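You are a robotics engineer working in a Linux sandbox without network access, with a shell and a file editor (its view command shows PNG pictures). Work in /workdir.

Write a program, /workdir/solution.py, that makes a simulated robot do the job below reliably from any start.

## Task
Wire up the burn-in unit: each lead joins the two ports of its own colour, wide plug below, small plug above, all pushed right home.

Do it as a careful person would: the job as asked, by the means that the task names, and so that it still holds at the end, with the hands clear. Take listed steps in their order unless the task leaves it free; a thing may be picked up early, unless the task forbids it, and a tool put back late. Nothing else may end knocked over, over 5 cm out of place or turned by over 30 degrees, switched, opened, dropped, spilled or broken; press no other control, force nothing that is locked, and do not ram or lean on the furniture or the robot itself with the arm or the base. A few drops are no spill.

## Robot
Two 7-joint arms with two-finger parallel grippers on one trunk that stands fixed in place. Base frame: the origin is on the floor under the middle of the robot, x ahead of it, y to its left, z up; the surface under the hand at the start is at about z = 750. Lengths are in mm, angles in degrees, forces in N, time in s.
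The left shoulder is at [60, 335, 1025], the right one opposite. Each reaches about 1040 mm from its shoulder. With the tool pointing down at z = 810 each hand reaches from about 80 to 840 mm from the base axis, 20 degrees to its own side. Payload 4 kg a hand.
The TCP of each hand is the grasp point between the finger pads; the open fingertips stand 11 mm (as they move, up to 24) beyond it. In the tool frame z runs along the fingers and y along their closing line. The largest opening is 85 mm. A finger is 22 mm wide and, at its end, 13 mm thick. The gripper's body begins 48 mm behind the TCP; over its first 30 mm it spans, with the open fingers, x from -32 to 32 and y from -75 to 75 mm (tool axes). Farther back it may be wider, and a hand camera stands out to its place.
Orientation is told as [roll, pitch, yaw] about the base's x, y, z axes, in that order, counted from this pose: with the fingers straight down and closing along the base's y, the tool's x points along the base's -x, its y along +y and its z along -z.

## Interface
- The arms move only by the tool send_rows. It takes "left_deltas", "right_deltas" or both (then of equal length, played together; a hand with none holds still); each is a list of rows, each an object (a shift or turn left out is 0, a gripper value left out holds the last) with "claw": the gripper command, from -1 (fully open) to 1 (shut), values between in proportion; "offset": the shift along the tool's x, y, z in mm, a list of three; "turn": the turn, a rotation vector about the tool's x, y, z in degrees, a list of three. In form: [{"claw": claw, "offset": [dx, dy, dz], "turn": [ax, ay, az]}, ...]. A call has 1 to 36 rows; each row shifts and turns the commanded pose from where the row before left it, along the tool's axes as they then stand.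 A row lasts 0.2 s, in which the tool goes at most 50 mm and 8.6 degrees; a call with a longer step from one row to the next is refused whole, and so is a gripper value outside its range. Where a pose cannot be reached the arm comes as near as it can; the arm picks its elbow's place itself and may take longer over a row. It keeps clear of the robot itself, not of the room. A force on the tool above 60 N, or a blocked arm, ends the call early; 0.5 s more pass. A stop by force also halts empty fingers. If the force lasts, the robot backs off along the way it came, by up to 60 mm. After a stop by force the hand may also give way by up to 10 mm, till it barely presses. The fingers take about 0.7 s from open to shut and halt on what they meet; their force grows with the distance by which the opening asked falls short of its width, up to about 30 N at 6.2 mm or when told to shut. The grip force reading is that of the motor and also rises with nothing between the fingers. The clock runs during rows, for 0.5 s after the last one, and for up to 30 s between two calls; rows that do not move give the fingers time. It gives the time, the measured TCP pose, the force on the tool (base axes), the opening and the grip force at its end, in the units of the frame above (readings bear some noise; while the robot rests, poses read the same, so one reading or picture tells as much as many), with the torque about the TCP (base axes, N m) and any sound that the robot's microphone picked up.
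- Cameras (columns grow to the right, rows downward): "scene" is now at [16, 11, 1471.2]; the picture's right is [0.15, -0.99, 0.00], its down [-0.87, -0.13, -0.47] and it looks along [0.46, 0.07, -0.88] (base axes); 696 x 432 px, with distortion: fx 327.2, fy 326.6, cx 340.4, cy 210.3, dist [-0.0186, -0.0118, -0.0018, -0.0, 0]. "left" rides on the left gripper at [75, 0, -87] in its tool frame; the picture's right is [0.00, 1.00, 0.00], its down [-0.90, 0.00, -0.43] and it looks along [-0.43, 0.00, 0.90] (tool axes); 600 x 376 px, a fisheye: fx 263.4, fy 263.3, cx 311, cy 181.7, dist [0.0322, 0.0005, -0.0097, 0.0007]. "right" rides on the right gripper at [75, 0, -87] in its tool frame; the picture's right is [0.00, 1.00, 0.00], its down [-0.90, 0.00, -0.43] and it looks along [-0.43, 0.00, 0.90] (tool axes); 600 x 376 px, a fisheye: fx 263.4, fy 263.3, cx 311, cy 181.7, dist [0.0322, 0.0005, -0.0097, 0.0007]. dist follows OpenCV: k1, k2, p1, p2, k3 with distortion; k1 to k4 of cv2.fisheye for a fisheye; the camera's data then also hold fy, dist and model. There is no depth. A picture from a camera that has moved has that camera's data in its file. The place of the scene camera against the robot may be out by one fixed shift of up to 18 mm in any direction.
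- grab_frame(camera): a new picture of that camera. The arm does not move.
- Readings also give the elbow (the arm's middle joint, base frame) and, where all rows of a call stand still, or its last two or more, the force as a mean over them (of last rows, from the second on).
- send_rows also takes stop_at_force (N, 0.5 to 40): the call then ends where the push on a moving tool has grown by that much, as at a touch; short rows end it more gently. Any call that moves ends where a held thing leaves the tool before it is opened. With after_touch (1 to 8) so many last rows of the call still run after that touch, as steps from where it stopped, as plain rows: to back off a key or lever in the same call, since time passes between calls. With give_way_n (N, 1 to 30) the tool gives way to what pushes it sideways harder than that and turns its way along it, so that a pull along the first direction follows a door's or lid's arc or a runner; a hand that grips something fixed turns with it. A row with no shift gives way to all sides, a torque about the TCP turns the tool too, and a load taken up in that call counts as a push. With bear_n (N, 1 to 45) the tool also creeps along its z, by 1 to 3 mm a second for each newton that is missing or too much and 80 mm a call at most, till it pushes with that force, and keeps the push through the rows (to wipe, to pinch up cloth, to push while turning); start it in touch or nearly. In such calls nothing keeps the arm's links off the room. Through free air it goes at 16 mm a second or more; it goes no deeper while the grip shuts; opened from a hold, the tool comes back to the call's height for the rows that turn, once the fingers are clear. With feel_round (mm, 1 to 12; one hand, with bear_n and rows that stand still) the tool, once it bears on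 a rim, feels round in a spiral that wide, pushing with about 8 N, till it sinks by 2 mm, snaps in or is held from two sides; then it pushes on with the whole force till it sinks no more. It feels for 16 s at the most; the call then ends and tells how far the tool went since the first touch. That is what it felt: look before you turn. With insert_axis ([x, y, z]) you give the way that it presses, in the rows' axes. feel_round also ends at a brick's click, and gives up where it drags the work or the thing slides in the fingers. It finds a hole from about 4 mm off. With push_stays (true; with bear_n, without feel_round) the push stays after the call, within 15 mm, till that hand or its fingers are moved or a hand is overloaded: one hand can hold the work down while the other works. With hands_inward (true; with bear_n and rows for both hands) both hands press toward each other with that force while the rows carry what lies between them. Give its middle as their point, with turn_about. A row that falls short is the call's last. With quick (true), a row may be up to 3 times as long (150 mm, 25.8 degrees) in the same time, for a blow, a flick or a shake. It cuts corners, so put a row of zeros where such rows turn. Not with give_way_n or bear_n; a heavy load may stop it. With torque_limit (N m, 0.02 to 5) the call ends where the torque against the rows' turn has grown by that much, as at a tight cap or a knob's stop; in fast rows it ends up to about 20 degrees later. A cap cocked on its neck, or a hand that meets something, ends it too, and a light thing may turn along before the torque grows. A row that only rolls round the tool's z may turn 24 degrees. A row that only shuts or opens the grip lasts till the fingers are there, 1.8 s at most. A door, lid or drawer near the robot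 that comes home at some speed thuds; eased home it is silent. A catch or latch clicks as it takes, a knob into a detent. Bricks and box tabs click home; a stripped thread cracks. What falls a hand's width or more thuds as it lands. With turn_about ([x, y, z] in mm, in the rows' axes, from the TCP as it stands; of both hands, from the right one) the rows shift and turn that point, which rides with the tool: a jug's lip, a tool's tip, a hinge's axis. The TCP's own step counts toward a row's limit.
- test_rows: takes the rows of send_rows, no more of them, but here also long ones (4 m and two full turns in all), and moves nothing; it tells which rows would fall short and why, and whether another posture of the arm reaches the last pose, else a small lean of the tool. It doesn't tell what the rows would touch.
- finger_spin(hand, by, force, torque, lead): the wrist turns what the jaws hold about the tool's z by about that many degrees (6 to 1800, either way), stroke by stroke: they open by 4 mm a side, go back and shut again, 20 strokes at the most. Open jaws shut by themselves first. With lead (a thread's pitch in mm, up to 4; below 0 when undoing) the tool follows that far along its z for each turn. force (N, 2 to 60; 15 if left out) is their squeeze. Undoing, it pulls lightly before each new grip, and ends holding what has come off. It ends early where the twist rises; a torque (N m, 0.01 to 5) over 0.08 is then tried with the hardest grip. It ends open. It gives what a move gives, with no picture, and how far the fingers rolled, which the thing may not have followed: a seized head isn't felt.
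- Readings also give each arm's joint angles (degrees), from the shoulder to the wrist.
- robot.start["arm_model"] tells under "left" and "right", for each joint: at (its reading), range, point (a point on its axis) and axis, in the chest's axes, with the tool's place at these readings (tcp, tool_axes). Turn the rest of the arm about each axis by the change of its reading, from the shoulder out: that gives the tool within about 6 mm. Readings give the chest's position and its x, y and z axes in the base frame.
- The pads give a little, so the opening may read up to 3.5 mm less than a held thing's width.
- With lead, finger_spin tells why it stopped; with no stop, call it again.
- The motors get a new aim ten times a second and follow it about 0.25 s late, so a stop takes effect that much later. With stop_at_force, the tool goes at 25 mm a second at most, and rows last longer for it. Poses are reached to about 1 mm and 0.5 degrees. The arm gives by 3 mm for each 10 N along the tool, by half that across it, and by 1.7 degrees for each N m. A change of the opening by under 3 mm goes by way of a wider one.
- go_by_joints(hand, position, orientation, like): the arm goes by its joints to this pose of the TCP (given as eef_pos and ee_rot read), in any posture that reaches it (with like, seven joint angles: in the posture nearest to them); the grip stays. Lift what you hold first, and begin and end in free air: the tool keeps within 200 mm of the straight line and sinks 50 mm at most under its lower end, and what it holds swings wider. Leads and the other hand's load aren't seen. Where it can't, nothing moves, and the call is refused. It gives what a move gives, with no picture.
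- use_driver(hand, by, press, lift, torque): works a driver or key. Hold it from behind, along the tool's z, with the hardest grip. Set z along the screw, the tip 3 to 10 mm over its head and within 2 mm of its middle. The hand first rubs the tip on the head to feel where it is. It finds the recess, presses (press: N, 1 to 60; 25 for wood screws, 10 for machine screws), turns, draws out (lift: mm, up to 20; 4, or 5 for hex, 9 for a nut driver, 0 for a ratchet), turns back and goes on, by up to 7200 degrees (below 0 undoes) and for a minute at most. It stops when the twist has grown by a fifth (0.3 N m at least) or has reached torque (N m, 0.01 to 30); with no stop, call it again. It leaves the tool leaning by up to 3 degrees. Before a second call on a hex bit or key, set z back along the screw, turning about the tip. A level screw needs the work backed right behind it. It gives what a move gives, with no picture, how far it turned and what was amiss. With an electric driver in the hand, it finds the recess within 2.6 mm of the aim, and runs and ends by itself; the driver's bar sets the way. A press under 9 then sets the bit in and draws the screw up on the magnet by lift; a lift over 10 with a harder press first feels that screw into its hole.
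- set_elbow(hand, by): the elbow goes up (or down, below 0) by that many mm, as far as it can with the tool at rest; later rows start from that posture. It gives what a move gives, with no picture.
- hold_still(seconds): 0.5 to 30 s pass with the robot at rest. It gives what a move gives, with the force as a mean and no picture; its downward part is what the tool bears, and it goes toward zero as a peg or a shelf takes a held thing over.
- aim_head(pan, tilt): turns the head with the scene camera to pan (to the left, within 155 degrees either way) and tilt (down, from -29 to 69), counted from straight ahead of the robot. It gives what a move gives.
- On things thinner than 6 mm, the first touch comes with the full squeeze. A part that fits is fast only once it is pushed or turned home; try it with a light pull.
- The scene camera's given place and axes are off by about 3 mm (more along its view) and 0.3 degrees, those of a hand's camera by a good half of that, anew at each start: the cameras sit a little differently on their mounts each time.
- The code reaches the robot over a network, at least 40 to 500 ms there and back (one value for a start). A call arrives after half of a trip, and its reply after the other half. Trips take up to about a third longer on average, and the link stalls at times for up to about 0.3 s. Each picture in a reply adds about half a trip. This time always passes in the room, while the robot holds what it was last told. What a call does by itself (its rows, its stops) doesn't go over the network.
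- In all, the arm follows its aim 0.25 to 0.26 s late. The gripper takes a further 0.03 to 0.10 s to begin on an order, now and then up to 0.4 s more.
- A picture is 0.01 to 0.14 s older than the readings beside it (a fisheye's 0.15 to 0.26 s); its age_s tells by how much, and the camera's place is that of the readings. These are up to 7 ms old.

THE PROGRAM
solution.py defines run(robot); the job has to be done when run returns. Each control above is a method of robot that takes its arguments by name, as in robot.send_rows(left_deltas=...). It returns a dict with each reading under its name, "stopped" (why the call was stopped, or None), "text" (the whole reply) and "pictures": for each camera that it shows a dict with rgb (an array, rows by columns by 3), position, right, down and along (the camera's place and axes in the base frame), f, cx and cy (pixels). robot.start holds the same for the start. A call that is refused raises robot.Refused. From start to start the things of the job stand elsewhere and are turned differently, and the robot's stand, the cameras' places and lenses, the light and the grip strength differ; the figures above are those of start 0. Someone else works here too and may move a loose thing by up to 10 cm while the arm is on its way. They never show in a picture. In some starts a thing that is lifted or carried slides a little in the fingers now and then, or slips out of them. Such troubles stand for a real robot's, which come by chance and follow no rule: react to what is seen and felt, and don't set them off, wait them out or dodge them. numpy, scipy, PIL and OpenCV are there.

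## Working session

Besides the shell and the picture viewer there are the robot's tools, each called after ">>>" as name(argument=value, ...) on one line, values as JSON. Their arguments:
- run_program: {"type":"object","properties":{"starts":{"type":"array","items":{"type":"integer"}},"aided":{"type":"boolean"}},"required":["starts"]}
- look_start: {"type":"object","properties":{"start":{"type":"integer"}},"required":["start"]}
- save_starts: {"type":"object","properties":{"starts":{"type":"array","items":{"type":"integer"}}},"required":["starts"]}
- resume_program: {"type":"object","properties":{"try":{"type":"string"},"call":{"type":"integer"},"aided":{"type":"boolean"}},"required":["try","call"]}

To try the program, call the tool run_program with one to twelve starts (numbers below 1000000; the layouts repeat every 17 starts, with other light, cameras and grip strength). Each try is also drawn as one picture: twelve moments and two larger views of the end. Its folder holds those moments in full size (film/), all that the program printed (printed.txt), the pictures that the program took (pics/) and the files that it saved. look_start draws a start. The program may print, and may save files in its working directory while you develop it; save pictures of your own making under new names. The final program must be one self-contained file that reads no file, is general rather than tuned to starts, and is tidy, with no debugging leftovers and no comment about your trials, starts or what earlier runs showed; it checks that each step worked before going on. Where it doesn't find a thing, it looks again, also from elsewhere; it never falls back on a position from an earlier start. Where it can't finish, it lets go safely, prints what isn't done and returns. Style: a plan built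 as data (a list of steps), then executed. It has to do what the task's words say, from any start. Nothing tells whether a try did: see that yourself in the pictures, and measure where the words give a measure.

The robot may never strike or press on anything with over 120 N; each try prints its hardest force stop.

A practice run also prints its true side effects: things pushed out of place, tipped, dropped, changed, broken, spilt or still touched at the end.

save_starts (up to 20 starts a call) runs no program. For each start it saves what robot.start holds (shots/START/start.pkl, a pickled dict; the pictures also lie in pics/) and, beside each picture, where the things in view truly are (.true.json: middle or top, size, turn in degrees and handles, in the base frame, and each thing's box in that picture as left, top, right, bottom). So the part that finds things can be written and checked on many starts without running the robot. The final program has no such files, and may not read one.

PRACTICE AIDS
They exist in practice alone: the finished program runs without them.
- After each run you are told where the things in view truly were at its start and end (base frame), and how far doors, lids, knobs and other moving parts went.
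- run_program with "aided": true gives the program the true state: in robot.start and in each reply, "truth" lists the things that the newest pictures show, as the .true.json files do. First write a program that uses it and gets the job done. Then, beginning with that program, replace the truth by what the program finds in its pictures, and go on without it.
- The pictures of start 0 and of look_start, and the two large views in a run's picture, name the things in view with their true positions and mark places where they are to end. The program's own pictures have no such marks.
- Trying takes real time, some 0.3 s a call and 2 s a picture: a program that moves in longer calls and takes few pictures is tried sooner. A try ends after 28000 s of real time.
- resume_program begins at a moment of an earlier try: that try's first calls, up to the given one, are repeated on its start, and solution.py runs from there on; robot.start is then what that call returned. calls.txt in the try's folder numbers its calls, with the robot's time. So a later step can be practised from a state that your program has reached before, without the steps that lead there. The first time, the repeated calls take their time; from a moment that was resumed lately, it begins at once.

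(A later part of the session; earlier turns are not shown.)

```bash
cd /workdir; ls; ls runs; wc -l dev/*.py; cat dev/build.sh; cat dev/p1_head.py
```

```text
dev
pics
runs
shots
solution.py
start0
v
002_start1
003_start0
004_start0
005_start0
006_start0
007_start11
007_start4
007_start5
009_start0
009_start4
009_start5
010_start1
010_start16
011_start16
012_start16
013_start0
013_start1
013_start13
013_start16
013_start4
013_start5
   60 dev/base.py
   25 dev/collect.py
   10 dev/mont.py
  228 dev/p1_head.py
   52 dev/p2_cal.py
  189 dev/p3_plug.py
  126 dev/p4_grip.py
  105 dev/p5_hand.py
  309 dev/p6_job.py
   54 dev/p9_debug.py
   15 dev/rect.py
   19 dev/show.py
   15 dev/t_cal.py
   22 dev/t_cal2.py
   10 dev/t_cal3.py
   22 dev/t_col.py
   15 dev/t_col2.py
   14 dev/t_dim.py
   21 dev/t_h.py
   13 dev/t_lay.py
   27 dev/t_plug.py
   13 dev/t_unit.py
   22 dev/tri.py
   36 dev/x1.py
   16 dev/x2.py
 1438 total
#!/bin/bash
cd /workdir/dev; cat p1_head.py p2_cal.py p3_plug.py p4_grip.py p5_hand.py p6_job.py "$@" > ../solution.py; python3 -c "import sys; sys.path.insert(0,'..'); import solution"
"""Wire up the burn-in unit: every lead into the two ports of its colour.

The unit is found with the head camera and measured with the hand cameras. The
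plan is a list of steps, one for each plug. A step finds its plug, works out a
grip that keeps clear of the other cables, pushes the plug home and checks it.
Lengths are in mm, angles in degrees and forces in N, in the base frame.
"""
from dataclasses import dataclass, field
from functools import cached_property

import cv2
import numpy as np
from scipy.ndimage import maximum_filter
from scipy.optimize import least_squares, linear_sum_assignment
from scipy.spatial.transform import Rotation
from scipy.special import expit

TABLE_Z = 750.0
MAT = np.array([72.0, 157.0, 138.0])
COLOURS = {
    "red": (182, 58, 55), "orange": (232, 133, 50), "yellow": (238, 215, 60),
    "green": (85, 185, 88), "blue": (78, 118, 210), "purple": (150, 92, 195),
    "white": (228, 228, 224), "black": (52, 53, 55),
}
HUES = {  # middle, half range, least saturation
    "red": (358, 14, 0.42), "orange": (26, 12, 0.5), "yellow": (54, 14, 0.5),
    "green": (118, 22, 0.38), "blue": (222, 18, 0.42), "purple": (277, 25, 0.33),
}
NAMES = list(COLOURS)
BARE, OTHER = 8, 9

# The unit, in its own frame: x into it, y to the left, z up from the table.
PORT_Y = 245.0 - 70.0 * np.arange(8)
PORT_XZ = {"wide": (0.0, 32.0), "small": (55.0, 92.0)}
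LABEL_HALF = (21.0, 15.0)
UNIT_HALF_WIDTH = 292.0
UNIT_TIERS = ((0.0, 58.0), (55.0, 118.0))
PORTS = np.array([[x, y, z] for x, z in PORT_XZ.values() for y in PORT_Y])

# The plugs, as length, width and height.
BODY = {"wide": np.array([24.0, 16.0, 8.0]), "small": np.array([21.0, 12.3, 6.5])}
SHELL = {"wide": np.array([9.0, 12.0, 4.5]), "small": np.array([7.0, 8.3, 2.5])}
RELIEF_LENGTH = 10.0

TOOL_DOWN = np.diag([-1.0, 1.0, -1.0])
UP = np.array([0.0, 0.0, 1.0])


# ---------------------------------------------------------------- geometry

def turn(yaw=0.0, pitch=0.0, roll=0.0):
    return Rotation.from_euler("xyz", [roll, pitch, yaw], degrees=True).as_matrix()


def tool_pose(yaw=0.0, pitch=0.0, roll=0.0):
    return turn(yaw, pitch, roll) @ TOOL_DOWN


def wrap(angle):
    return (angle + 180.0) % 360.0 - 180.0


def heading(vector):
    return float(np.degrees(np.arctan2(vector[1], vector[0])))


def grid(*axes):
    return np.stack(np.meshgrid(*axes, indexing="ij"), -1)


class View:
    """A picture with its camera; the fix corrects how the camera sits on its mount."""

    def __init__(self, picture, fix=np.zeros(6)):
        self.picture = picture
        self.rgb = picture["rgb"]
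        axes = np.stack([picture["right"], picture["down"], picture["along"]], 1)
        self.centre = picture["position"] + axes @ fix[:3]
        self.axes = axes @ Rotation.from_rotvec(fix[3:], degrees=True).as_matrix()

    def project(self, points):
        x, y, z = np.moveaxis((points - self.centre) @ self.axes, -1, 0)
        lens, k = self.picture, self.picture["dist"]
        if lens["model"] == "fisheye":
            r = np.maximum(np.hypot(x, y), 1e-9)
            t = np.arctan2(r, z)
            t2 = t * t
            scale = t * (1 + t2 * (k[0] + t2 * (k[1] + t2 * (k[2] + t2 * k[3])))) / r
            a, b = x * scale, y * scale
        else:
            x, y = x / np.maximum(z, 1.0), y / np.maximum(z, 1.0)
            r2 = np.minimum(x * x + y * y, 3.0)
            scale = 1 + r2 * (k[0] + r2 * (k[1] + r2 * k[4]))
            a = x * scale + 2 * k[2] * x * y + k[3] * (r2 + 2 * x * x)
            b = y * scale + k[2] * (r2 + 2 * y * y) + 2 * k[3] * x * y
        return np.stack([lens["f"] * a + lens["cx"], lens["fy"] * b + lens["cy"]], -1)

    def sample(self, image, points, outside=0.0):
        """The values of an image where the points show in this view."""
        uv = self.project(points).astype(np.float32)
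        flat = uv.reshape(-1, 2)
        padded = np.resize(flat, (-(-len(flat) // 1000), 1000, 2))
        values = cv2.remap(image.astype(np.float32), padded, None, cv2.INTER_LINEAR,
                           borderMode=cv2.BORDER_CONSTANT, borderValue=(outside,) * 4)
        return values.reshape(-1, *image.shape[2:])[:len(flat)].reshape(uv.shape[:-1] + image.shape[2:])

    @cached_property
    def balanced(self):
        """The picture with its light and colour cast taken out by way of the mat."""
        image = self.rgb.astype(np.float32)
        hue, saturation, value = cv2.split(cv2.cvtColor(image / 255, cv2.COLOR_RGB2HSV))
        mat = (np.abs(hue - 168) < 20) & (saturation > 0.35) & (value > 0.2)
        if mat.sum() < 500:
            return image
        gain = MAT / np.median(image[mat], 0)
        return image * (gain[1] * (gain / gain[1]) ** [0.6, 1.0, 1.0]).astype(np.float32)

    @cached_property
    def classes(self):
        """For each pixel the index of its lead colour, or BARE for the mat, or OTHER."""
        smooth = cv2.GaussianBlur(self.balanced, (0, 0), 0.5)
        hue, saturation, value = cv2.split(cv2.cvtColor(smooth / 255, cv2.COLOR_RGB2HSV))
        classes = np.full(hue.shape, OTHER, np.uint8)
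        classes[(np.abs(hue - 167) < 19) & (saturation > 0.36)] = BARE
        classes[(saturation < 0.22) & (value > 0.58)] = NAMES.index("white")
        classes[(saturation < 0.36) & (value < 0.36)] = NAMES.index("black")
        for name, (middle, half, least) in HUES.items():
            classes[(np.abs(wrap(hue - middle)) < half) & (saturation > least) & (value > 0.18)] = NAMES.index(name)
        return classes

    @cached_property
    def open_sight(self):
        """The pixels that neither the lens's rim nor the open fingers cover."""
        rows, columns = np.indices(self.rgb.shape[:2])
        rows, columns = rows - self.picture["cy"], columns - self.picture["cx"]
        between = (np.abs(columns) < 72) & (rows < 130)
        return (np.hypot(rows, columns) < 270) & ((rows < 24) | between)


# ---------------------------------------------------------------- the unit

@dataclass
class Unit:
    origin: np.ndarray
    yaw: float
    slots: dict = field(default_factory=dict)

    def point(self, local):
        return self.origin + np.asarray(local, float) @ turn(self.yaw).T

    def local(self, point):
        return (point - self.origin) @ turn(self.yaw)

    @property
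    def inward(self):
        return turn(self.yaw)[:, 0]

    def port(self, colour, kind):
        x, z = PORT_XZ[kind]
        return self.point([x, PORT_Y[self.slots[colour, kind]], z])


def find_unit(view, near=None):
    """The pose at which two rows of eight labels stand out best from a plain face."""
    step, low = 2.0, np.array([150.0, -800.0])
    plane = grid(np.arange(low[0], 1000, step), np.arange(low[1], 800, step))
    maps = []
    for _, z in PORT_XZ.values():
        points = np.dstack([plane, np.full(plane.shape[:2], TABLE_Z + z)])
        colour = np.log(cv2.blur(view.sample(view.rgb, points), (7, 3)) + 25.0)
        maps.append(colour - 0.7 * colour.mean(-1, keepdims=True))

    def scores(poses):
        cos, sin = np.cos(np.radians(poses[:, 2])), np.sin(np.radians(poses[:, 2]))

        def colour_at(tier, x, y):
            at = np.stack([poses[:, 0] + cos * x - sin * y, poses[:, 1] + sin * x + cos * y])
            i, j = np.rint((at - low[:, None]) / step).astype(int)
            return maps[tier][i.clip(0, plane.shape[0] - 1), j.clip(0, plane.shape[1] - 1)]

        total = np.zeros(len(poses))
        for k, (x, y, _) in enumerate(PORTS):
            left, right, face, beyond = (colour_at(k // 8, x, y + dy) for dy in (11, -11, 32, -36))
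            contrast = np.minimum(np.linalg.norm(left - face, axis=1), np.linalg.norm(right - face, axis=1))
            total += np.minimum(contrast, 0.6) - 0.7 * (np.ptp(face, axis=1) + np.ptp(beyond, axis=1))
        return total / len(PORTS)

    if near is None:
        poses = grid(np.arange(350, 800, 6.0), np.arange(-300, 300, 8.0), np.arange(-30, 30.1, 1.5))
    else:
        poses = [*near.origin[:2], near.yaw] + grid(np.arange(-27, 28, 3.0), np.arange(-28, 29, 4.0), np.arange(-2, 2.1))
    poses = poses.reshape(-1, 3)
    best = poses[scores(poses).argmax()]
    poses = best + grid(np.arange(-8, 8.1), np.arange(-10, 10.1), np.arange(-2, 2.1, 0.25)).reshape(-1, 3)
    score = scores(poses)
    if score.max() < (0.12 if near is None else 0.03):
        return None
    x, y, yaw = poses[score > score.max() - 0.02].mean(0)
    return Unit(np.array([x, y, TABLE_Z]), yaw)


def find_label(view, unit, port, reach):
    """The pixel of a label's middle, found from its four edges, or None if it is hidden."""
    step = 0.5
    ys = np.arange(-LABEL_HALF[0] - reach - 2, LABEL_HALF[0] + reach + 2.1, step)
    zs = np.arange(-LABEL_HALF[1] - reach - 2, LABEL_HALF[1] + reach + 2.1, step)
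    points = unit.point(port + grid([0.0], ys, zs)[0])
    uv = view.project(points)
    size = np.linalg.norm(uv[0, 0] - uv[0, -1]) / np.ptp(zs), np.linalg.norm(uv[0, 0] - uv[-1, 0]) / np.ptp(ys)
    if min(size) < 0.45 or (np.abs(uv - [300, 188]) > [250, 186]).any():
        return None
    patch = cv2.GaussianBlur(view.sample(view.rgb, points), (0, 0), 1.0)
    half = [int(h / step) for h in LABEL_HALF]
    across = np.linalg.norm(cv2.blur(np.gradient(patch, axis=0), (2 * half[1] - 11, 1)), axis=2)
    upward = np.linalg.norm(cv2.blur(np.gradient(patch, axis=1), (1, 2 * half[0] - 11)), axis=2)
    i, j = slice(half[0], -half[0]), slice(half[1], -half[1])
    edges = np.stack([across[2 * half[0]:, j], across[:-2 * half[0], j],
                      upward[i, 2 * half[1]:], upward[i, :-2 * half[1]]])
    score = np.sqrt(edges).sum(0)
    a, b = np.unravel_index(score.argmax(), score.shape)
    if not (0 < a < score.shape[0] - 1 and 0 < b < score.shape[1] - 1):
        return None
    if edges[:, a, b].min() < max(2.0, 0.3 * edges[:, a, b].max()):
        return None
    da = 0.5 * (score[a + 1, b] - score[a - 1, b]) / (2 * score[a, b] - score[a + 1, b] - score[a - 1, b])
    db = 0.5 * (score[a, b + 1] - score[a, b - 1]) / (2 * score[a, b] - score[a, b + 1] - score[a, b - 1])
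    shift = [0.0, ys[a + half[0]] + da * step, zs[b + half[1]] + db * step]
    return view.project(unit.point(port + shift))
```

```bash
cd /workdir; cat dev/p6_job.py dev/p9_debug.py
```

```text
# ---------------------------------------------------------------- the job

ATTEMPTS, ROUNDS = 6, 3
LOOK_HEIGHT, CARRY_HEIGHT = 135.0, 120.0
OUTSIDE = -150.0  # hanging leads stay nearer to the unit than this
SKIM = 12.0  # fingers raised by this much clear what lies on the table
PUSH = 22.0


def at_height(point, height):
    return np.array([point[0], point[1], TABLE_Z + height])


class Job:
    """What is known of the scene, and the steps that the plan is made of."""

    def __init__(self, robot):
        self.robot = robot
        self.hands = [Hand(robot, "left"), Hand(robot, "right")]
        self.unit = None
        self.seated = set()
        self.last_seen = {}

    def use(self, hand):
        for other in self.hands:
            if other is not hand:
                other.park()
        return hand

    def hand_for(self, point):
        return self.use(self.hands[int(point[1] < 0)])

    # -- getting to know the scene

    def spot_unit(self):
        for hand in self.hands:
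            hand.park()
        for pan, tilt in ((0, 58), (0, 48), (15, 55), (-15, 55)):
            self.robot.aim_head(pan=pan, tilt=tilt)
            self.robot.hold_still(seconds=0.5)
            self.unit = find_unit(View(self.robot.grab_frame(camera="scene")["pictures"]["scene"]))
            if self.unit is not None:
                return True
        return False

    def survey_unit(self):
        stations = [(-10, 160, 185, 0, -25), (-20, 190, 170, 50, -20), (-20, 110, 170, -50, -20),
                    (-45, 90, 105, 0, -25), (-45, 210, 105, 0, -25), (-70, 140, 110, 0, 0)]
        albums = [[], []]
        for back in (0.0, 25.0, -15.0):
            for hand, album in zip(self.hands, albums):
                self.use(hand).travel(self.unit.point([-90.0, 170.0 * hand.side, 230.0]), self.unit.yaw)
                album[:0] = [hand.look_from(self.unit.point([x - back, y * hand.side, z]),
                                            tool_pose(self.unit.yaw + yaw * hand.side, pitch)).picture
                             for x, y, z, yaw, pitch in stations]
            rough = [find_unit(View(album[0]), self.unit) or self.unit for album in albums]
            fit = measure_unit(albums, Unit(np.mean([u.origin for u in rough], 0), np.mean([u.yaw for u in rough])))
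            if fit is not None:
                self.unit, (self.hands[0].fix, self.hands[1].fix) = fit
                self.unit.slots = read_port_colours([View(picture, hand.fix) for hand, album in zip(self.hands, albums)
                                                     for picture in album], self.unit)
                return True
        return False

    def order_leads(self):
        """The leads in the order to take them: what lies on top first, else what lies nearest to the unit."""
        on_top, sightings = np.zeros((8, 8)), {colour: [] for colour in NAMES}
        for y in (-300.0, -150.0, 0.0, 150.0, 300.0):
            _, view = self.overview(self.unit.point([-85.0, y, 200.0]))
            on_top += lying_on_top(view, self.table_area((-240, -10), (y - 95, y + 95), 1.0) + 3.0 * UP)
            for colour in NAMES:
                sightings[colour] += self.spot([view], colour, (-240, 60), (y - 110, y + 110), [5])[:1]
        for colour, plugs in sightings.items():
            if plugs:
                self.last_seen[colour] = max(plugs, key=lambda plug: plug.score).centre
        covers = on_top > on_top.T + 2
        waiting = sorted(range(8), key=lambda i: -self.last_seen.get(NAMES[i], np.zeros(3)) @ self.unit.inward)
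        order = []
        while waiting:
            order.append(min(waiting, key=lambda i: covers[waiting, i].sum()))
            waiting.remove(order[-1])
        return [NAMES[i] for i in order]

    # -- finding a plug

    def table_area(self, xs, ys, step=2.0):
        return self.unit.point(grid(np.arange(*xs, step), np.arange(*ys, step), [0.0])[:, :, 0])

    def overview(self, station, hand=None):
        hand = hand or self.hand_for(station)
        hand.travel(at_height(station, 230.0), self.unit.yaw)
        return hand, hand.look_from(station, tool_pose(self.unit.yaw))

    def spot(self, views, colour, xs, ys, heights):
        """Rough poses of loose plugs on the mat, leaving out the unit and the plugs that sit in it."""
        area, view = self.table_area(xs, ys), views[-1]
        x, y, _ = np.moveaxis(self.unit.local(area), -1, 0)
        allowed = (x < -6.0) | (np.abs(y) > UNIT_HALF_WIDTH + 6.0)
        allowed &= cv2.blur(view.sample(view.classes == BARE, area, 1.0), (25, 25)) > 0.3
        for key in self.seated:
            if key[0] == colour and len(views) == 1:
                home = view.project(self.unit.port(*key) - 14.0 * self.unit.inward)
                allowed &= np.linalg.norm(view.project(area + heights[0] * UP) - home, axis=2) > 12.0
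        homes = [self.unit.port(*key) - 12.0 * self.unit.inward for key in self.seated]
        return [plug for plug in spot_plugs(views, colour, area, allowed, heights)
                if all(np.linalg.norm(plug.centre - home) > 15.0 for home in homes)]

    def examine(self, hand, colour, point):
        """Three close views of a place, and the plugs of the colour that they show there."""
        x, y, _ = self.unit.local(point)
        views = [hand.look_from(self.unit.point([x + dx, y + dy, LOOK_HEIGHT]), tool_pose(self.unit.yaw))
                 for dx, dy in ((45.0, 38.0), (45.0, -38.0), (-15.0, 0.0))]
        guesses = self.spot(views, colour, (x - 60, x + 60), (y - 70, y + 70), [5, 12, 20, 30, 42])
        plugs = []
        while guesses and len(plugs) < 3:
            first = guesses[0]
            same = [g for g in guesses if np.linalg.norm(g.centre - first.centre) < 16.0]
            guesses = [g for g in guesses if np.linalg.norm(g.centre - first.centre) >= 16.0]
            plugs.append(fit_plug([g for g in same if g.score > first.score - 0.25][:4], views))
        return views, [plug for plug in plugs if plug is not None and plug.score > 0.4]

    def find_plug(self, colour, kind):
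        """Look over the table from place to place till the plug is found; gives the hand, plug and views."""
        port = self.unit.port(colour, kind)
        first = self.unit.local(self.last_seen.get(colour, port))[1]
        others = sorted(np.arange(-330.0, 331.0, 165.0), key=lambda y: abs(y - first))
        examined = []
        for x, y in [(-80.0, first)] + [(-110.0, y) for y in others]:
            station = self.unit.point([x, y, 230.0])
            hand, view = self.overview(station, self.hand_for(station + port))
            guesses = self.spot([view], colour, (-290, 60), (y - 230, y + 230), [5])
            for guess in sorted(guesses, key=lambda g: -g.score - 0.2 * (g.kind == kind))[:6]:
                if any(np.linalg.norm(guess.centre - point) < 35.0 for point in examined):
                    continue
                examined.append(guess.centre)
                if hand.side * (guess.centre + port)[1] < -120.0:
                    hand = self.hand_for(guess.centre + port)
                    hand.travel(at_height(guess.centre, 230.0), self.unit.yaw)
                views, plugs = self.examine(hand, colour, guess.centre)
                plugs = [plug for plug in plugs if plug.kind == kind]
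                if plugs:
                    plug = lay_flat(max(plugs, key=lambda plug: plug.score))
                    self.last_seen[colour] = plug.centre
                    return hand, plug, views
        return None

    # -- handling a plug

    def doorway(self, plug, point):
        """Where to come down or go up for a point, so as not to reach through a hanging lead."""
        x, y, _ = self.unit.local(point)
        if any(key[0] != plug.colour and abs(self.unit.local(self.unit.port(*key))[1] - y) < 130.0 for key in self.seated):
            return point + min(0.0, OUTSIDE - x) * self.unit.inward
        return point

    def choose_grip(self, hand, plug, views, tried):
        """The cleanest grip that a hand can reach, passing over ways that have just failed."""
        grips = plan_grips(views, plug, self.unit, self.seated)
        grips.sort(key=lambda grip: grip.cost + sum(0.5 * (np.linalg.norm(grip.landing - spot) < 5) for spot in tried))
        port = self.unit.port(plug.colour, plug.kind) - 15.0 * self.unit.inward + 21.0 * UP
        verdicts = {}
        for grip in grips:
            way = grip.purpose, bool(grip.axes[:, 0] @ plug.axes[:, 0] < 0)
            if way not in verdicts:
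                poses = [(at_height(grip.landing, LOOK_HEIGHT), grip.axes), (grip.position, grip.axes)]
                if grip.purpose == "plug":
                    poses += [poses[0], (port, tool_pose(self.unit.yaw))]
                hands = sorted(self.hands, key=lambda other: other is not hand)
                verdicts[way] = next((other for other in hands if other.can_reach(*poses)), None)
            if verdicts[way] is not None:
                return verdicts[way], grip
        return None

    def pick_up(self, hand, plug, grip):
        """Take the grip and draw the plug out; False, with the hand empty and clear, if it did not take."""
        hover = grip.landing + SKIM * UP
        door = self.doorway(plug, hover)
        if self.use(hand).parked:
            hand.travel(at_height(door, 230.0), self.unit.yaw)
        hand.move((at_height(door, LOOK_HEIGHT), grip.axes), opening=grip.opening, rest=2)
        hand.move((door + 8.0 * UP, grip.axes), step=20.0)
        hand.move((door, grip.axes), (hover, grip.axes), step=5.0, stop_at_force=6.0)
        if not hand.stopped:
            hand.settle(hover, grip.axes)
            hand.move((grip.landing, grip.axes), step=3.0, stop_at_force=6.0)
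        if np.linalg.norm(hand.position - grip.landing) < 3.5:
            hand.move((grip.position, grip.axes), step=4.0, stop_at_force=6.0)
        held = np.linalg.norm(hand.position - grip.position) < 3.5
        if held:
            hand.set_opening(0.0)
            held = 1.0 < hand.width < BODY[plug.kind][1] + (1.2 if grip.purpose == "plug" else 5.0)
        if not held:
            hand.set_opening(grip.opening)
            hand.shift(SKIM * UP, step=6.0)
            hand.move((self.doorway(plug, hand.position), hand.axes), step=8.0)
            hand.rise(TABLE_Z + LOOK_HEIGHT, step=20.0)
            return None
        hold = Hold(plug, grip, hand.position, hand.axes)
        drawn = hand.position - 15.0 * turn(plug.yaw)[:, 0] + 3.0 * UP
        hand.move((drawn, hold.axes), (self.doorway(plug, drawn) + (SKIM - 3.0) * UP, hold.axes), step=6.0)
        return hold

    def let_go(self, hand, opening):
        hand.set_opening(opening)
        hand.shift(-25.0 * hand.axes[:, 2], step=12.0)
        hand.rise(TABLE_Z + LOOK_HEIGHT, step=20.0)

    def put_down(self, hand, hold):
        """Lay the plug down in the open, flat and pointing at the unit as far as the arm allows."""
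        plug, grip = hold.plug, hold.grip
        y = self.unit.local(plug.centre)[1]
        spot = self.unit.point([OUTSIDE - 10.0, np.clip(y, -280.0, 320.0), 0.0])
        swing = wrap(self.unit.yaw - plug.yaw)
        on_edge = abs(hand.width - BODY[plug.kind][2]) < 1.0 or abs(plug.roll) > 45.0
        roll = -50.0 * np.sign(plug.roll or 1.0) * on_edge
        for share in (1.0, 0.7, 0.4, 0.0):
            spin = turn(plug.yaw + share * swing, 0.0, roll) @ turn(plug.yaw, plug.pitch).T
            axes = spin @ grip.axes
            position = spot + spin @ (grip.position - plug.centre)
            position[2] = TABLE_Z + 4.0 - (HAND_POINTS @ axes.T)[:, 2].min()
            above = position + max(hand.position[2] - position[2], 8.0) * UP
            if hand.can_reach((above, axes), (position, axes)):
                hand.move((above, axes), (position + 8.0 * UP, axes), step=10.0)
                hand.move((position, axes), step=4.0, stop_at_force=6.0)
                break
        self.let_go(hand, grip.opening)

    def side_step(self, colour, kind):
        """The way round a cable that hangs from the port above."""
        slot = self.unit.slots[colour, kind]
        taken = [self.unit.slots[key] for key in self.seated if key[1] == "small"]
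        if kind == "small" or slot not in taken:
            return np.zeros(3)
        side = max((1, -1), key=lambda side: (slot - side not in taken, side * PORT_Y[slot]))
        return 35.0 * side * turn(self.unit.yaw)[:, 1]

    def push_home(self, hand, hold):
        """Carry the plug over the other leads to its port and push it in; else take it back out."""
        plug, inward = hold.plug, self.unit.inward
        width = BODY[plug.kind][1]
        axes = tool_pose(self.unit.yaw, hold.lean)
        mouth = self.unit.port(plug.colour, plug.kind) - axes @ hold.tip
        entry = mouth - 14.0 * inward + self.side_step(plug.colour, plug.kind)
        height = CARRY_HEIGHT + hold.tip[2]
        hand.rise(TABLE_Z + height, step=15.0)
        hand.move((at_height(entry, height), axes), step=15.0)
        if abs(hand.width - width) > 1.2:
            return False
        hand.move((entry, axes), (mouth - 6.0 * inward, axes), step=12.0)
        hand.settle(mouth - 6.0 * inward, axes)
        hand.look()
        hand.sounds = hand.sounds.replace("snap", "")
        if abs(hand.width - width) < 1.2:
            hand.move((mouth + 34.0 * inward, axes), step=2.0, stop_at_force=PUSH)
        if "snap" not in hand.sounds and abs(hand.width - width) < 1.2:
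            hand.send([{}, {}], bear_n=PUSH, feel_round=5.0, insert_axis=(inward @ hand.axes).tolist())
        if "snap" in hand.sounds:
            return True
        hand.shift(-20.0 * inward, step=5.0)
        hand.rise(TABLE_Z + height, step=15.0)
        return False

    def connect(self, colour, kind):
        tried = []
        for _ in range(ATTEMPTS):
            found = self.find_plug(colour, kind)
            if found is None:
                return False
            hand, plug, views = found
            choice = self.choose_grip(hand, plug, views, tried)
            if choice is None:
                return False
            hand, grip = choice
            tried.append(grip.landing)
            hold = self.pick_up(hand, plug, grip)
            if hold is None:
                continue
            if grip.purpose == "plug" and abs(hand.width - BODY[kind][1]) < 1.2 and self.push_home(hand, hold):
                self.let_go(hand, BODY[kind][1] + 10.0)
                self.seated.add((colour, kind))
                return True
            self.put_down(hand, hold)
        return False

    def inspect(self):
        for y in (-210.0, -70.0, 70.0, 210.0):
            hand = self.hand_for(self.unit.point([0.0, y, 0.0]))
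            hand.travel(self.unit.point([-60.0, y, 230.0]), self.unit.yaw)
            views = [hand.look_from(self.unit.point([x, y + dy, z]), tool_pose(self.unit.yaw))
                     for x, dy, z in ((65.0, -35.0, 160.0), (65.0, 35.0, 160.0))]
            _pickle.dump([(v.picture, hand.fix) for v in views], open("insp%d.pkl" % y, "wb"))


def run(robot):
    job = Job(robot)
    if not (job.spot_unit() and job.survey_unit()):
        print("Not done: the unit was not found, so no lead is plugged in.")
        return
    plan = [(colour, kind) for colour in job.order_leads() for kind in BODY]
    for _ in range(ROUNDS):
        for colour, kind in plan:
            if (colour, kind) not in job.seated and (kind == "wide" or (colour, "wide") in job.seated):
                job.connect(colour, kind)
    job.inspect()
    for hand in job.hands:
        hand.park()
    print("Not done:", [step for step in plan if step not in job.seated])


# ---- development logging (not part of the final program)
import time as _time, pickle as _pickle
_S = dict(clock=0.0, calls=0, n=0)
_M = None
def _f(v): return "(" + ",".join("%.1f" % x for x in np.ravel(v)) + ")"
def _log(*a):
    with open("log.txt", "a") as f: print("[%d %.0fs]" % (_S["calls"], _S["clock"]), *a, file=f)
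def _wrap(cls, name, after):
    inner = getattr(cls, name)
    def outer(*a, **k):
        r = inner(*a, **k); after(r, *a, **k); return r
    setattr(cls, name, outer)
def _noted(r, self, reply, target=None):
    _S["clock"] = reply["clock"]; _S["reply"] = reply
    _M.write("%d %.0f %s %s ypr %s miss %s F %s w %.1f %s %s\n" % (_S["calls"], _S["clock"], self.name[0], _f(self.position), _f(reply[self.name + "_ee_rot"][::-1]), _f(self.position - target[0]) if target else "-", _f(self.force), self.width, (reply["stopped"] or "")[:30], " ".join(l for l in reply["text"].splitlines() if l.startswith("heard")))); _M.flush()
    h = [l for l in reply["text"].splitlines() if l.startswith("heard")]
    if (h and h != ["heard: snap"]) or (reply["stopped"] and np.linalg.norm(self.force) > 25): _log("   ", self.name, h, reply["stopped"], _f(self.force))
_wrap(Hand, "note", _noted)
def _pl(job, p): return "%s %s at %s yaw %.0f p %.0f r %.0f sc %.2f" % (p.colour, p.kind, _f(job.unit.local(p.centre)), p.yaw, p.pitch, p.roll, p.score)
_wrap(Job, "survey_unit", lambda r, j: _log("unit", r, _f(j.unit.origin), "%.2f" % j.unit.yaw, _f(j.hands[0].fix), _f(j.hands[1].fix), "".join(c[0] for k in BODY for c in sorted(NAMES, key=lambda c: j.unit.slots.get((c, k), 0)))))
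_wrap(Job, "order_leads", lambda r, j: _log("order", r))
_wrap(Job, "overview", lambda r, j, *a: _pickle.dump((r[1].picture, r[0].fix, j.unit.origin, j.unit.yaw), open("ov%03d.pkl" % _S["calls"], "wb")))
def _examined(r, j, hand, colour, point):
    _S["n"] += 1
    _pickle.dump(dict(views=[(v.picture, hand.fix) for v in r[0]], colour=colour, point=point, unit=(j.unit.origin, j.unit.yaw, j.unit.slots), seated=set(j.seated), plugs=[vars(p) for p in r[1]]), open("ex%02d.pkl" % _S["n"], "wb"))
    if not r[1]: _log("ex%d" % _S["n"], colour, _f(j.unit.local(point)), "nothing")
_wrap(Job, "examine", _examined)
_wrap(Job, "find_plug", lambda r, j, c, k: _log("ex%d" % _S["n"], _pl(j, r[1]) if r else "NOT FOUND %s %s" % (c, k)))
def _grip(p, g): return "%s at %.0f slide %.0f open %.0f tips %.1f cost %.2f" % (g.purpose, (g.position - p.centre) @ turn(p.yaw)[:, 0], (g.landing - g.position) @ turn(p.yaw)[:, 0], g.opening, g.position[2] - 774, g.cost)
_wrap(Job, "choose_grip", lambda r, j, *a: r is None and _log("NO GRIP"))
def _picked(r, j, h, p, g):
    _log("   ", h.name, _grip(p, g), "->", "ok" if r else "FAIL", "w %.1f" % _S.get("w", -1), _f(_S.get("pos", g.position) - g.position)); _S.pop("w", 0); _S.pop("pos", 0)
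_wrap(Job, "pick_up", _picked)
_wrap(Hand, "set_opening", lambda r, h, o: o == 0 and _S.update(w=h.width, pos=h.position))
def _sent(r, h, rows, target=None, **o):
    if o.get("stop_at_force") == PUSH or "feel_round" in o:
        _log("    push" if "stop_at_force" in o else "    FEEL", _f(h.position - (target[0] - 34 * np.array([1, 0, 0]))) if target else _f(h.position), h.sounds, "w %.1f" % h.width, _f(h.force), "" if h.stopped else "unstopped")
_wrap(Hand, "send", _sent)
_wrap(Job, "push_home", lambda r, j, h, p: r or _log("    PUSH FAILED w %.1f" % h.width))
_run = run
class _Counting:
    def __init__(self, robot): self._r = robot
    def __getattr__(self, n):
        v = getattr(self._r, n)
        if n in ("start", "Refused"): return v
        def call(**k):
            _S["calls"] += 1
            return v(**k)
        return call
def run(robot):
    global _M; _M = open('moves.txt', 'w')
    _run(_Counting(robot))
```

```bash
cd /workdir; cat dev/p2_cal.py dev/p3_plug.py
```

```text
def measure_unit(albums, unit):
    """Fit the unit's place and each camera's seat on its mount to the labels; one album to a camera."""

    def unpack(x):
        return Unit(unit.origin + [x[0], x[1], 0.0], unit.yaw + x[2]), x[3:].reshape(-1, 6)

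    def errors(x):
        moved, fixes = unpack(x)
        return np.concatenate([View(picture, fixes[k]).project(moved.point(ports)) - pixels
                               for k, picture, ports, pixels in sightings]).ravel()

    spread = np.array([20.0, 20.0, 3.0] + [2.0, 2.0, 4.0, 0.2, 0.2, 0.2] * len(albums))
    x = np.zeros(len(spread))
    for reach in (12.0, 5.0, 3.0):
        moved, fixes = unpack(x)
        sightings = []
        for k, album in enumerate(albums):
            for picture in album:
                found = [(port, find_label(View(picture, fixes[k]), moved, port, reach)) for port in PORTS]
                found = [pair for pair in found if pair[1] is not None]
                if found:
                    sightings.append((k, picture, *map(np.array, zip(*found))))
            if sum(len(ports) for camera, _, ports, _ in sightings if camera == k) < 12:
                return None
        for scale in (reach / 2, 0.7):
            x = least_squares(lambda x: np.concatenate([errors(x), 0.5 * x / spread]), x,
                              loss="cauchy", f_scale=scale).x
    if (np.hypot(*errors(x).reshape(-1, 2).T) < 1.5).mean() < 0.7:
        return None
    return unpack(x)


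def read_port_colours(views, unit):
    """Which port of each row has which colour, from each label's shade against the face beside it."""
    slots = {}
    spots = grid([0.0], [-16.0, -12.0, 12.0, 16.0], [-8.0, 0.0, 8.0]).reshape(-1, 3)
    face = grid([0.0], [-25.0, -27.0], [-8.0, 0.0, 8.0]).reshape(-1, 3)
    wanted = np.log(np.array(list(COLOURS.values())) / 155.0)
    for kind, ports in zip(PORT_XZ, PORTS.reshape(2, 8, 3)):
        cost = np.zeros((8, 8))
        for i, port in enumerate(ports):
            label, beside = unit.point(port + spots), unit.point(port + face)
            shades = [np.median(view.sample(view.rgb, label), 0) / (np.median(view.sample(view.rgb, beside), 0) + 1)
                      for view in views if np.linalg.norm(view.centre - label[0]) < 320.0
                      and view.sample(view.open_sight, np.concatenate([label, beside])).min() > 0.9]
            if shades:
                cost[i] = np.linalg.norm(np.log(np.median(shades, 0) + 0.1) - wanted, axis=1)
        for i, j in zip(*linear_sum_assignment(cost)):
            slots[NAMES[j], kind] = int(i)
    return slots


# ---------------------------------------------------------------- the plugs

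@dataclass
class Plug:
    """A plug's body: its middle, and axes with x towards the tip and y across its width."""
    colour: str
    kind: str
    centre: np.ndarray
    axes: np.ndarray
    score: float = 0.0

    @property
    def yaw(self):
        return heading(self.axes[:, 0])

    @property
    def pitch(self):
        return -float(np.degrees(np.arcsin(self.axes[2, 0])))

    @property
    def roll(self):
        return float(np.degrees(np.arctan2(self.axes[2, 1], self.axes[2, 2])) + 90.0) % 180.0 - 90.0

    def point(self, local):
        return self.centre + np.asarray(local, float) @ self.axes.T


def plug_template(length, width, shell):
    """Points of a plug seen from above: where its colour must show, must not, and where metal is."""
    half = length / 2
    body = grid(np.linspace(1.5 - half, half - 1.5, 7), np.linspace(1.3 - width / 2, width / 2 - 1.3, 4))
    tail = grid(-half - np.array([2.0, 4.0, 6.0, 8.0, 10.0, 13.0]), [0.0])
    sides = grid(np.linspace(1.5 - half, half - 1.5, 6), [-width / 2 - 1.7, width / 2 + 1.7])
    ends = np.concatenate([grid([-half - 3, -half - 7], [-5.5, 5.5]).reshape(-1, 2),
                           grid([half + shell + 3, half + shell + 6], [-1.5, 1.5]).reshape(-1, 2)])
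    metal = grid([half + 2.5, half + shell - 2], [-2.0, 0.0, 2.0])
    return [part.reshape(-1, 2) for part in (body, tail, sides, ends, metal)]


def spot_plugs(views, colour, area, allowed, heights):
    """Rough poses of whatever looks like a plug of this colour at the area's allowed points, best first."""
    index = NAMES.index(colour)
    own = [np.where(v.open_sight, np.where(v.classes == index, 1.0, 0.35 * (v.classes != BARE)), np.nan) for v in views]
    grey = [np.where(v.open_sight, (v.classes >= NAMES.index("white")) & (v.classes != BARE), np.nan) for v in views]

    def evidence(images, points):
        values = np.array([v.sample(image, points, np.nan) for v, image in zip(views, images)])
        known = np.isfinite(values)
        mean = np.where(known, values, 0.0).sum(0) / np.maximum(known.sum(0), 1)
        return 0.5 * (mean + np.minimum(mean, np.where(known, values, 1.0).min(0)))

    disc = cv2.getStructuringElement(cv2.MORPH_ELLIPSE, (5, 5)).astype(np.float32)
    layers = np.array([cv2.filter2D(evidence(own, area + h * UP), -1, disc / disc.sum()) for h in heights])
    layers = np.array([cv2.GaussianBlur(layer, (0, 0), 1.5) - 0.0008 * h for layer, h in zip(layers, heights)])
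    blobs = layers.max(0) * allowed
    peaks = np.argwhere((blobs == maximum_filter(blobs, 7)) & (blobs > 0.48))
    peaks = sorted(map(tuple, peaks), key=lambda at: -blobs[at])[:12]

    yaws = np.arange(-180.0, 180.0, 7.5)
    spins = np.array([turn(yaw)[:2, :2] for yaw in yaws])
    shifts = grid(np.arange(-7, 7.1, 2), np.arange(-3, 3.1, 1.0)).reshape(-1, 2)
    patch = grid(np.arange(-45.0, 45.1, 0.5), np.arange(-45.0, 45.1, 0.5), [0.0])[:, :, 0]
    found = []
    for at in peaks:
        seed = area[at] + heights[layers[(slice(None), *at)].argmax()] * UP
        colours, metals = evidence(own, seed + patch), evidence(grey, seed + patch)
        for kind, roll in (("wide", 0), ("small", 0), ("wide", 90), ("small", 90)):
            parts = plug_template(BODY[kind][0], BODY[kind][2 if roll else 1], SHELL[kind][0])
            means = []
            for part, image in zip(parts, (colours, colours, colours, colours, metals)):
                xy = np.einsum("yij,spj->yspi", spins, shifts[:, None] + part)
                i, j = np.moveaxis(np.rint(2 * xy + 90).astype(int), -1, 0)
                means.append(image[i, j].mean(-1))
            score = 1.3 * means[0] + 0.45 * means[1] - 0.8 * means[2] - 0.6 * means[3] + 0.25 * means[4] - 1.0
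            y, s = np.unravel_index(score.argmax(), score.shape)
            centre = seed + np.append(spins[y] @ shifts[s], 0.0)
            found.append(Plug(colour, kind, centre, turn(yaws[y], 0.0, roll), score.max() - 0.12 * bool(roll)))
    return sorted((plug for plug in found if plug.score > 0.2), key=lambda plug: -plug.score)


BOX_CORNERS = grid([-0.5, 0.5], [-0.5, 0.5], [-0.5, 0.5]).reshape(8, 3)
BOX_FACES = np.array([[0, 1, 3, 2], [4, 6, 7, 5], [0, 4, 5, 1], [2, 3, 7, 6], [0, 2, 6, 4], [1, 5, 7, 3]])


def quad_cover(quads, pixels, blur):
    """How much of each pixel each quadrangle covers; those that face away cover nothing."""
    edges = np.roll(quads, -1, 1) - quads
    normals = edges[..., ::-1] * [1.0, -1.0] / (np.linalg.norm(edges, axis=2, keepdims=True) + 1e-9)
    inside = expit((normals @ pixels.T - (normals * quads).sum(-1, keepdims=True)) / blur)
    return (inside[:, 0] + inside[:, 2] - 1).clip(0) * (inside[:, 1] + inside[:, 3] - 1).clip(0)


def plug_outline(plug, view, swell=0.0):
    """The faces of body, shell and strain relief that the view shows, as pixel quadrangles."""
    body, shell = BODY[plug.kind] + swell, SHELL[plug.kind]
    eye = (view.centre - plug.centre) @ plug.axes
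    facing = BOX_FACES[[0, 2, 4] + (eye > 0)]
    across = np.cross(eye, [1.0, 0.0, 0.0])
    across /= np.linalg.norm(across)
    root, end = np.array([-body[0] / 2, 0, 0]), np.array([-body[0] / 2 - RELIEF_LENGTH, 0, 0])
    relief = [root + 2.6 * across, end + 2.0 * across, end - 2.0 * across, root - 2.6 * across]
    quads = np.concatenate([(BOX_CORNERS * body)[facing],
                            (BOX_CORNERS * shell + [(body[0] + shell[0]) / 2, 0, 0])[facing], [relief]])
    return view.project(plug.point(quads))


def fit_plug(guesses, views, free=(True,) * 6):
    """Fit each guess to the views' pixels; the best fit, scored by the share of pixels it explains."""
    index = NAMES.index(guesses[0].colour)
    along_mat = np.outer(MAT, MAT) / (MAT @ MAT)
    whiten = np.eye(3) - 0.55 * along_mat
    crops = []
    for view in views:
        region = np.zeros(view.classes.shape, np.uint8)
        for guess in guesses:
            cv2.fillConvexPoly(region, cv2.convexHull(plug_outline(guess, view).reshape(-1, 2).astype(np.int32)), 1)
        region = (cv2.dilate(region, np.ones((7, 7))) > 0) & view.open_sight
        foreign = cv2.morphologyEx(((view.classes < NAMES.index("white")) & (view.classes != index)).astype(np.uint8),
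                                   cv2.MORPH_OPEN, np.ones((2, 2)))
        region &= cv2.dilate(foreign, np.ones((3, 3))) == 0
        own = region & (view.classes == index)
        if own.sum() > 30:
            behind = region & (view.classes == BARE)
            behind = behind if behind.sum() > 30 else region & ~own
            crops.append((view, np.argwhere(region)[:, ::-1].astype(float), view.balanced[region] @ whiten,
                          np.median(view.balanced[own], 0) @ whiten, np.median(view.balanced[behind], 0) @ whiten))
    if not crops:
        return None
    metal = np.full(3, 120.0) @ whiten

    def errors(plug, x):
        out = []
        for (view, pixels, seen, own, behind), shift in zip(crops, x[9:].reshape(-1, 2)):
            cover = quad_cover(plug_outline(plug, view, x[6:9] - 0.4) + shift, pixels, 0.42)
            body = cover[:3].sum(0).clip(0, 1)
            relief = cover[6] * (1 - cover[1:3].sum(0).clip(0, 1))
            shell = cover[3:6].sum(0).clip(0, 1) * (1 - body)
            cover[0] *= 1 - relief
            bare = (1 - cover[:3].sum(0) - relief - shell).clip(0)
            shares = np.stack([*cover[:3], relief, shell, bare])
            tints = np.array([own, own, own, own, metal, behind])
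            normal = (shares @ shares.T) * (tints @ tints.T)
            ridge = 3.0 * np.diag((tints * tints).sum(1))
            shades = np.linalg.solve(normal + ridge, ((shares @ seen) * tints).sum(1) + ridge.diagonal() * 0.85)
            shades = shades.clip([0.3, 0.3, 0.3, 0.6, 0.3, 0.6], [1.4, 1.4, 1.4, 1.4, 2.2, 1.4])
            miss = (seen - shares.T @ (shades[:, None] * tints)) / (0.22 * np.linalg.norm(own - behind) + 4.0)
            size = (miss * miss).sum(1, keepdims=True)
            out.append(miss / np.sqrt(1 + size))
        return np.concatenate(out)

    def moved(guess, x):
        x = x[:6] * free
        return Plug(guess.colour, guess.kind, guess.centre + guess.axes @ x[:3],
                    guess.axes @ Rotation.from_rotvec(x[3:], degrees=True).as_matrix())

    fits = []
    spread = np.array([4.0, 4.0, 4.0, 4.0, 3.0, 10.0, 0.4, 0.4, 0.4] + [0.25] * 2 * len(crops))
    for guess in guesses:
        x = least_squares(lambda x: np.append(errors(moved(guess, x), x), 0.5 * x / spread),
                          np.zeros(len(spread)), x_scale=spread, method="lm", max_nfev=12 * len(spread), ftol=1e-3).x
        plug = moved(guess, x)
        plug.score = 1.0 - (errors(plug, x) ** 2).sum(1).mean()
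        fits.append(plug)
    return max(fits, key=lambda plug: plug.score)


def lay_flat(plug):
    """Take a plug that is all but flat on the table as lying flat on it."""
    rest = TABLE_Z + BODY[plug.kind][2] / 2
    if plug.centre[2] < rest + 1.8 and abs(plug.pitch) < 7.0 and abs(plug.roll) < 15.0:
        return Plug(plug.colour, plug.kind, np.append(plug.centre[:2], rest), turn(plug.yaw), plug.score)
    return plug


def lying_on_top(view, area):
    """How clearly each lead (row) is seen to cross over each other lead (column) in the area."""
    masks = np.array([view.sample((view.classes == index) & view.open_sight, area) for index in range(len(NAMES))])
    rays = []
    for angle in np.radians(np.arange(0.0, 180.0, 10.0)):
        ray = np.zeros((41, 41), np.float32)
        for r in np.arange(6.0, 18.1):
            ray[round(20 + r * np.cos(angle)), round(20 + r * np.sin(angle))] += 1 / 13
        rays.append(ray)
    runs = [np.max([np.minimum(cv2.filter2D(mask, -1, ray), cv2.filter2D(mask, -1, ray[::-1, ::-1])) for ray in rays], 0)
            for mask in masks]
    gaps = (np.array(runs) > 0.55) & (masks < 0.25)
    return np.einsum("axy,bxy->ab", (masks > 0.6) * 1.0, gaps * 1.0)
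```

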